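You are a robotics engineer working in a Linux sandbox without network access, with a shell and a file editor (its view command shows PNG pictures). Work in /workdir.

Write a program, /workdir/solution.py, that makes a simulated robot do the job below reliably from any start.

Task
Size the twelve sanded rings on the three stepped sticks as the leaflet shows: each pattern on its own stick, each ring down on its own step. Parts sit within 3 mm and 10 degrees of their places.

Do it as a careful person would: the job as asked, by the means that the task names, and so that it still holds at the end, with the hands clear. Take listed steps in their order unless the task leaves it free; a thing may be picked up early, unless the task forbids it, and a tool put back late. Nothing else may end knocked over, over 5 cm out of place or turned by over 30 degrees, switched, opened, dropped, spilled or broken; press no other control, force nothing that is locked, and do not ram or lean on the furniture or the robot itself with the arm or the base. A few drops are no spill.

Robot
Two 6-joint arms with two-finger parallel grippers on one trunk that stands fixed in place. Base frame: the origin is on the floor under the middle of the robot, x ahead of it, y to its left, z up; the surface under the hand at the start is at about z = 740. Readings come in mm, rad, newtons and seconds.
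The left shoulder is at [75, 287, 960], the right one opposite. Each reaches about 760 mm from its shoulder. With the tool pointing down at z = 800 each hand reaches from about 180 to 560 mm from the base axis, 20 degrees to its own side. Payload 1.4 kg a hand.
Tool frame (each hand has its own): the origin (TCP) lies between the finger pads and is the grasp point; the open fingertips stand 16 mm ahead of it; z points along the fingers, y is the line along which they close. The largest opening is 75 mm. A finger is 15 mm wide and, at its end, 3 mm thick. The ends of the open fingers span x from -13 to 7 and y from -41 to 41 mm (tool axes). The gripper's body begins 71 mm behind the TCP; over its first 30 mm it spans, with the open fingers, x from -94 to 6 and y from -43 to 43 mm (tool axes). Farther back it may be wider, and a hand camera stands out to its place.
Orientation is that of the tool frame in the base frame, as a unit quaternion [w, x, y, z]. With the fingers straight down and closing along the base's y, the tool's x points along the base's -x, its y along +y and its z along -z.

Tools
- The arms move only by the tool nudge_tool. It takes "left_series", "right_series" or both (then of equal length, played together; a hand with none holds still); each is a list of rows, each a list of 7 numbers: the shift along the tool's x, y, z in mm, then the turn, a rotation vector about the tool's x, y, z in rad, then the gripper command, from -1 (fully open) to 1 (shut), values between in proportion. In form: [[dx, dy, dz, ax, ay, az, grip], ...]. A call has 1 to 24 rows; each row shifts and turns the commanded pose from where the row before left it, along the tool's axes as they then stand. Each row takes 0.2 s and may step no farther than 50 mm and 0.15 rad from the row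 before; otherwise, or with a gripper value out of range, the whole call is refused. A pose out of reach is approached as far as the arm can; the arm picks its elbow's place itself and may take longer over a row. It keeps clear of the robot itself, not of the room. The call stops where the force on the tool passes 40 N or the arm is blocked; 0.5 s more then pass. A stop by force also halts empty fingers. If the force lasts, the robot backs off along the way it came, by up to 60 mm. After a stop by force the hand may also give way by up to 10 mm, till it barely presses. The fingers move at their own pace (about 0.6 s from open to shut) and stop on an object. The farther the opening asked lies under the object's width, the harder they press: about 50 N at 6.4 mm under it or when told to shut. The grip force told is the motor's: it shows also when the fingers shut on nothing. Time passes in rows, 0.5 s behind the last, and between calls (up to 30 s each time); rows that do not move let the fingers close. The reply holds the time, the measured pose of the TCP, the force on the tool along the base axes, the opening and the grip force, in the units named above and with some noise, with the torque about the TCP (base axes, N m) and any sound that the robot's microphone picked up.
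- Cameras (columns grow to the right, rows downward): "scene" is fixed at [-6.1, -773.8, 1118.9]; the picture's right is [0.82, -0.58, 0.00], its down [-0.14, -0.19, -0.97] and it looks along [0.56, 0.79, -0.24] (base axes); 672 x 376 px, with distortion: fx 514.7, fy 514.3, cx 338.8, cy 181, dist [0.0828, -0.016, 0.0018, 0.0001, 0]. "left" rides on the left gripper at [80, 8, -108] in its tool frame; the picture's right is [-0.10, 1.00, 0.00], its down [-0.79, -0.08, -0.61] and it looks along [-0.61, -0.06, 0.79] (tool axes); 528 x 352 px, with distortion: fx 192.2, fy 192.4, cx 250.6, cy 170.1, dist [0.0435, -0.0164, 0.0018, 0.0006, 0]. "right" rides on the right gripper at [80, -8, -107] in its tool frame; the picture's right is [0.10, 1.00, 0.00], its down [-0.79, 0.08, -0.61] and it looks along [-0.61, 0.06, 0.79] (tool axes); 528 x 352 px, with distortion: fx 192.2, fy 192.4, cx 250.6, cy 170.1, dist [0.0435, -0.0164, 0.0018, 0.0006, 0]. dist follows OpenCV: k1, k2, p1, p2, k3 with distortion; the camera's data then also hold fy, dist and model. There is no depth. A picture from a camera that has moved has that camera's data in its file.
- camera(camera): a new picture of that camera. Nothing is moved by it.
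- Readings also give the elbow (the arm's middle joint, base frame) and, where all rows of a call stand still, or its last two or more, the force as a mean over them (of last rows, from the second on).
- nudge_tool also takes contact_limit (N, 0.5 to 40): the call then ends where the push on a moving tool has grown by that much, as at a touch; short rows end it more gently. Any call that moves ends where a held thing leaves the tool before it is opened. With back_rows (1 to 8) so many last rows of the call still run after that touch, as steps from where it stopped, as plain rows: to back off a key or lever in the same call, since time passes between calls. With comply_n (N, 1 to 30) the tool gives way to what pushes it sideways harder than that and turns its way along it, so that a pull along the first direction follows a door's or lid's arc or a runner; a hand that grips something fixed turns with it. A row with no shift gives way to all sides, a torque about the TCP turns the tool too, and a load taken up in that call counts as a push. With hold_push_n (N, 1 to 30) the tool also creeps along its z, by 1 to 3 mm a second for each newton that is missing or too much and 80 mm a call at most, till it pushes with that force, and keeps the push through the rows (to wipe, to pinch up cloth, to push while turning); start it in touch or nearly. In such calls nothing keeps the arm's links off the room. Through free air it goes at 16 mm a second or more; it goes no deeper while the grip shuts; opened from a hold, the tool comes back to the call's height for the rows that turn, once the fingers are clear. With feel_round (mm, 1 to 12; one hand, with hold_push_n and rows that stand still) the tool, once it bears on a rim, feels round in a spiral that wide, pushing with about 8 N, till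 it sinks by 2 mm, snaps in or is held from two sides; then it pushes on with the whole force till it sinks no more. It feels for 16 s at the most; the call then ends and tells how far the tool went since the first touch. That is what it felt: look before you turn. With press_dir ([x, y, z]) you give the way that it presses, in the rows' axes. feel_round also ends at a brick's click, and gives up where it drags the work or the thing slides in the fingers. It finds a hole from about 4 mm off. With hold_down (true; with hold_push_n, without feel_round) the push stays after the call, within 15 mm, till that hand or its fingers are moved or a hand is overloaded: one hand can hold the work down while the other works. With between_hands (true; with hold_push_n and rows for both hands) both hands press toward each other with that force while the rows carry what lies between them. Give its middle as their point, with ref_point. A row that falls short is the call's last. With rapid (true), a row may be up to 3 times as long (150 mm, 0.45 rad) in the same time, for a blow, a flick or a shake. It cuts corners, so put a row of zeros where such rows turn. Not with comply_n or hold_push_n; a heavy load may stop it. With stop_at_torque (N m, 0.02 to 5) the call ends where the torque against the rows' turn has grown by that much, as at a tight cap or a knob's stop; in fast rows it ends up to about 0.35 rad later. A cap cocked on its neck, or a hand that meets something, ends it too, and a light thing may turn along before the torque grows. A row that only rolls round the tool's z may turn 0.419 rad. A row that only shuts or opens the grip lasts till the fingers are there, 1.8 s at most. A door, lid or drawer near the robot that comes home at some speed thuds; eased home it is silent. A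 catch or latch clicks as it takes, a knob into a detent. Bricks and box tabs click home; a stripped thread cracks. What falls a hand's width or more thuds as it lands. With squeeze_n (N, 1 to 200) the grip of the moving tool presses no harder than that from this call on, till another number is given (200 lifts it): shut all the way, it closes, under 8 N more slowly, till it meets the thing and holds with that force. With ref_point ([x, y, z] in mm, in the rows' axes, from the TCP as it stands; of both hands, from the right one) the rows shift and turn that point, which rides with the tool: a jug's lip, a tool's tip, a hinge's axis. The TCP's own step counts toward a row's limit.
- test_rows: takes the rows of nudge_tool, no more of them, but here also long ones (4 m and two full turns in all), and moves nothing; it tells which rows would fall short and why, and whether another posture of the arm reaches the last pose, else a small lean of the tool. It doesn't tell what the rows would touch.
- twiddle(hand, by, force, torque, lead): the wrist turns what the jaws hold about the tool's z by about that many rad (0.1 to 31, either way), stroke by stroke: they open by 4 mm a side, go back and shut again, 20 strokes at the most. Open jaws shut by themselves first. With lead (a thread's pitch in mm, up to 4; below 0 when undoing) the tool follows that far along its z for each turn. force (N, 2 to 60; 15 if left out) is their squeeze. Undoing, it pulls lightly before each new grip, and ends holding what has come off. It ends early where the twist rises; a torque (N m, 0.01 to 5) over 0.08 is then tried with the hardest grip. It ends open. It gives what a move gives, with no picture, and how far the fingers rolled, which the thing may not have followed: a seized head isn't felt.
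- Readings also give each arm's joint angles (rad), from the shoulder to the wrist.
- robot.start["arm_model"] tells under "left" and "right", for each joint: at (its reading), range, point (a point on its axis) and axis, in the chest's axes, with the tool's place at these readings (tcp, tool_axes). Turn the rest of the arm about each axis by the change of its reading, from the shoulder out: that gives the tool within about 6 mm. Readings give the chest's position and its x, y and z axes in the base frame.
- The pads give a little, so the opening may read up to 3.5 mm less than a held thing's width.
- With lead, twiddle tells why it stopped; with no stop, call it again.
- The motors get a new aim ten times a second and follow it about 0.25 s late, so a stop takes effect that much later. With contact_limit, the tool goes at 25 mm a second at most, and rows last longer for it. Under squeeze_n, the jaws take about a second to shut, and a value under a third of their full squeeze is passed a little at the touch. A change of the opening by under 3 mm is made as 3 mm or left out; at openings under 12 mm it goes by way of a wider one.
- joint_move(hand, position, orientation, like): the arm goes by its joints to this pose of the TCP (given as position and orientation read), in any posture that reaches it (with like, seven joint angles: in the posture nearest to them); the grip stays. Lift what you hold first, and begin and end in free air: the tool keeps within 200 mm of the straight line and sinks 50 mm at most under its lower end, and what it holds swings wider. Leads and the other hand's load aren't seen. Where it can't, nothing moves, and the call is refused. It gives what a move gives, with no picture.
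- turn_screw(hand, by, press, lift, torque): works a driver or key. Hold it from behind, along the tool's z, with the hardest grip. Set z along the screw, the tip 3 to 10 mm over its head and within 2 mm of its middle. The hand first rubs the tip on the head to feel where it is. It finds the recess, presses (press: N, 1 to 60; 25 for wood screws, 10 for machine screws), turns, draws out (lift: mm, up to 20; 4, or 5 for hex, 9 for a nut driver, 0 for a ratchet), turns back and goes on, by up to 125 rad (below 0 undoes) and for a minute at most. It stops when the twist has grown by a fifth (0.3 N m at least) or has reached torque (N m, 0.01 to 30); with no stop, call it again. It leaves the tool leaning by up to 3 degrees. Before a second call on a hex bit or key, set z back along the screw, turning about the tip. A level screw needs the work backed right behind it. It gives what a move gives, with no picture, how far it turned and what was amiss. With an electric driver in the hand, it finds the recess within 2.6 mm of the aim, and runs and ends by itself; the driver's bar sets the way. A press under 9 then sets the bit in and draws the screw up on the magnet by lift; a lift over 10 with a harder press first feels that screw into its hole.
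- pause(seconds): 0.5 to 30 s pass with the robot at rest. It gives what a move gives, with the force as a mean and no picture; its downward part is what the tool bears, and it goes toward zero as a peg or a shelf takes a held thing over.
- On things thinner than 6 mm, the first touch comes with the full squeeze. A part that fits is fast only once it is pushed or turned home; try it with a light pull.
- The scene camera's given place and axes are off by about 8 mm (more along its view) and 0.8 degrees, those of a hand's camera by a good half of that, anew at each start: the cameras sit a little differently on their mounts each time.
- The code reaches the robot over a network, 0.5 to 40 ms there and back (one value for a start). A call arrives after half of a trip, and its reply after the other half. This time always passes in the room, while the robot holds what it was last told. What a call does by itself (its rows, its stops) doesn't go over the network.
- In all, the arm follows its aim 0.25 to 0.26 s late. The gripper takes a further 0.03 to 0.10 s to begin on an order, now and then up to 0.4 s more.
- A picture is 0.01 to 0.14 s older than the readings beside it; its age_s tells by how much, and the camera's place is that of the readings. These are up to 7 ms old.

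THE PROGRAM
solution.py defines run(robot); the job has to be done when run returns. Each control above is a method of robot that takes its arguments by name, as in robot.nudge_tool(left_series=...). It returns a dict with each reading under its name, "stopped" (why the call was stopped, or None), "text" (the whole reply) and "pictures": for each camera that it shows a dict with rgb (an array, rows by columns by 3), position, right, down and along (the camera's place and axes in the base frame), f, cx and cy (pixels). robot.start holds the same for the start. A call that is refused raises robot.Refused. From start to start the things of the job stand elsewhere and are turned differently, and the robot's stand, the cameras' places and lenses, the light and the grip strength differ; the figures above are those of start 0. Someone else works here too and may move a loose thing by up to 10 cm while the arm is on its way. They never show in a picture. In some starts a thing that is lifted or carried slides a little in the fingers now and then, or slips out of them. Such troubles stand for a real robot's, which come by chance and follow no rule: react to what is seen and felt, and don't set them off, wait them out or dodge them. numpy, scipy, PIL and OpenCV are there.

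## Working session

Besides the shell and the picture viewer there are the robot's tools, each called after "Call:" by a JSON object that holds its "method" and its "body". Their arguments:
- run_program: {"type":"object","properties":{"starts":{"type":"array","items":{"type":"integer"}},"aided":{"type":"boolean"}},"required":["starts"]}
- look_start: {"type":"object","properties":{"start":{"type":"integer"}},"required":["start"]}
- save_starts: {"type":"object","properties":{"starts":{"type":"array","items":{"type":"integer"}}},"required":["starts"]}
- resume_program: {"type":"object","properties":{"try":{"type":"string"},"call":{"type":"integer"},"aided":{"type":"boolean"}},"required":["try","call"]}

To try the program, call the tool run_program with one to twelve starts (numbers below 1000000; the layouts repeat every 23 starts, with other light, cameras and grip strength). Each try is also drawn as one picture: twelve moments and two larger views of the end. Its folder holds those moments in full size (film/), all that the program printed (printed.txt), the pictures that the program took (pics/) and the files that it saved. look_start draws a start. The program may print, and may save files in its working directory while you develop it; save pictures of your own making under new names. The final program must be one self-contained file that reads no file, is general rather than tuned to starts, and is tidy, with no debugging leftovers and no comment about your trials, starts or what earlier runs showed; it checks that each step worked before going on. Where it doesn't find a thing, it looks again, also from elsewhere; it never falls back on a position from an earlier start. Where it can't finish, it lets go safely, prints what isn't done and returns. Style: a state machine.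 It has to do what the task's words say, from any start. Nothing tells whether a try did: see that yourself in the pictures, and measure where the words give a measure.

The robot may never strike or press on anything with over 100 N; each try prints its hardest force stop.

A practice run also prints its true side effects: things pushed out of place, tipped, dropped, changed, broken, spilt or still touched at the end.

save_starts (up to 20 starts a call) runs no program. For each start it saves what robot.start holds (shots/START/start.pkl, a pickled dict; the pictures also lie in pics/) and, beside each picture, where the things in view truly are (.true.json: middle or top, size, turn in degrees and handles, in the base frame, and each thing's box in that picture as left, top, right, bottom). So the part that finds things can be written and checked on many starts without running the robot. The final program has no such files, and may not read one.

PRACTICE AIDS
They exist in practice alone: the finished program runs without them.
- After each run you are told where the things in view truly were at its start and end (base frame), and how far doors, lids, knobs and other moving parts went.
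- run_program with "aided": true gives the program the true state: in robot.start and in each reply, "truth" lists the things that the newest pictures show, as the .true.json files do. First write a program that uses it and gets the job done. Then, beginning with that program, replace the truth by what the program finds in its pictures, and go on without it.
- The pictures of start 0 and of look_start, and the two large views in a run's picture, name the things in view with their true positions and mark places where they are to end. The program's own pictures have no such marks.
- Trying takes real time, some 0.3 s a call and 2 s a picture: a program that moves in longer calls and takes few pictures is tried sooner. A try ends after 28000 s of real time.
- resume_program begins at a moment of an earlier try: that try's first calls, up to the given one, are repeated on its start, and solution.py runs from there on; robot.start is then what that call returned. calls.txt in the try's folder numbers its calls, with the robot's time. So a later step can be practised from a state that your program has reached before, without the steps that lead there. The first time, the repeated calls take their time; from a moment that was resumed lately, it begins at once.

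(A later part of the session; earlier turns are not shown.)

View /workdir/runs/035_start1056/film.png

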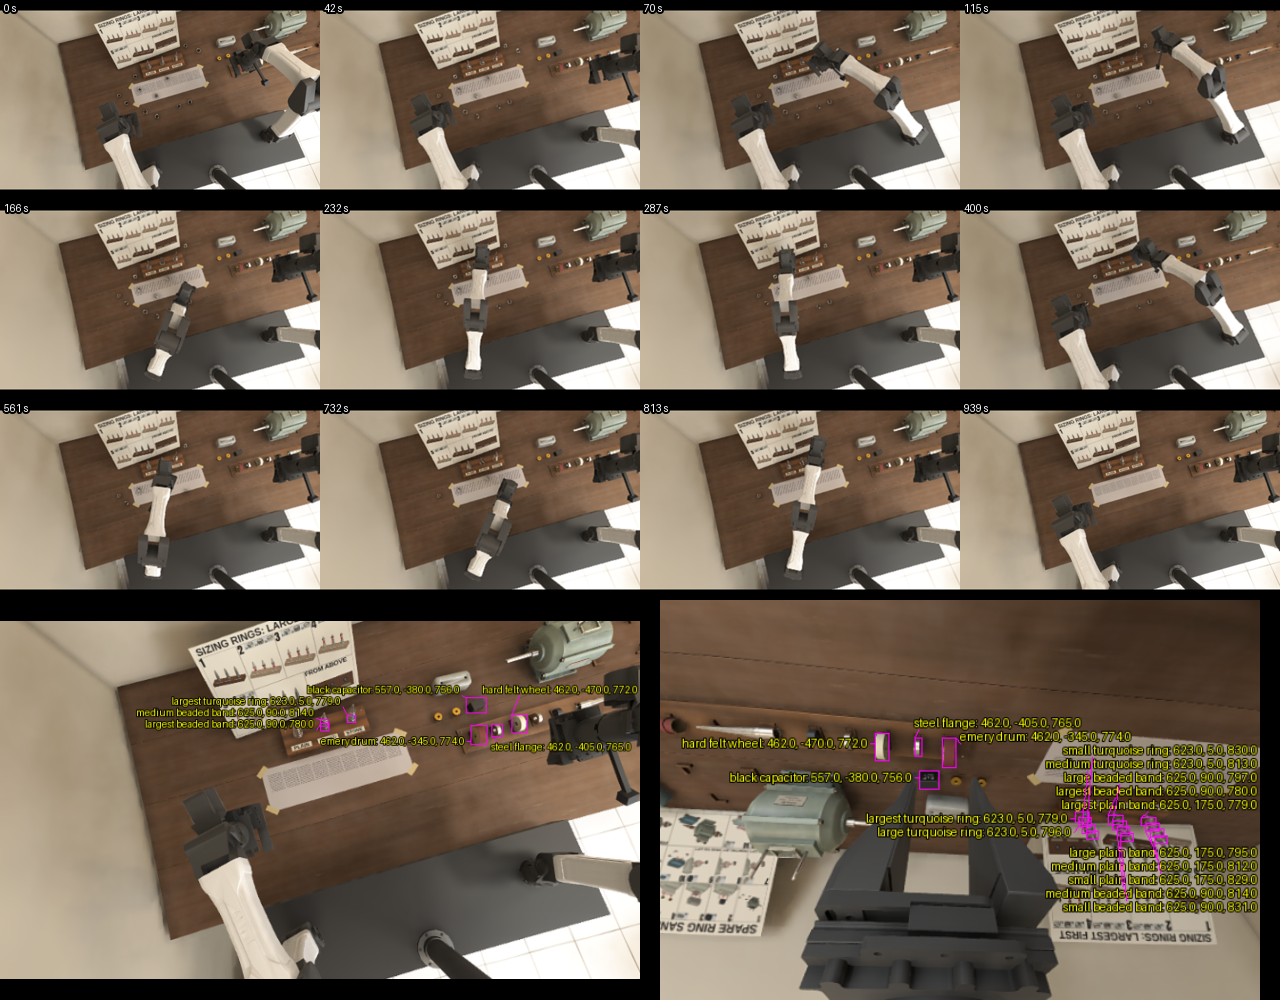

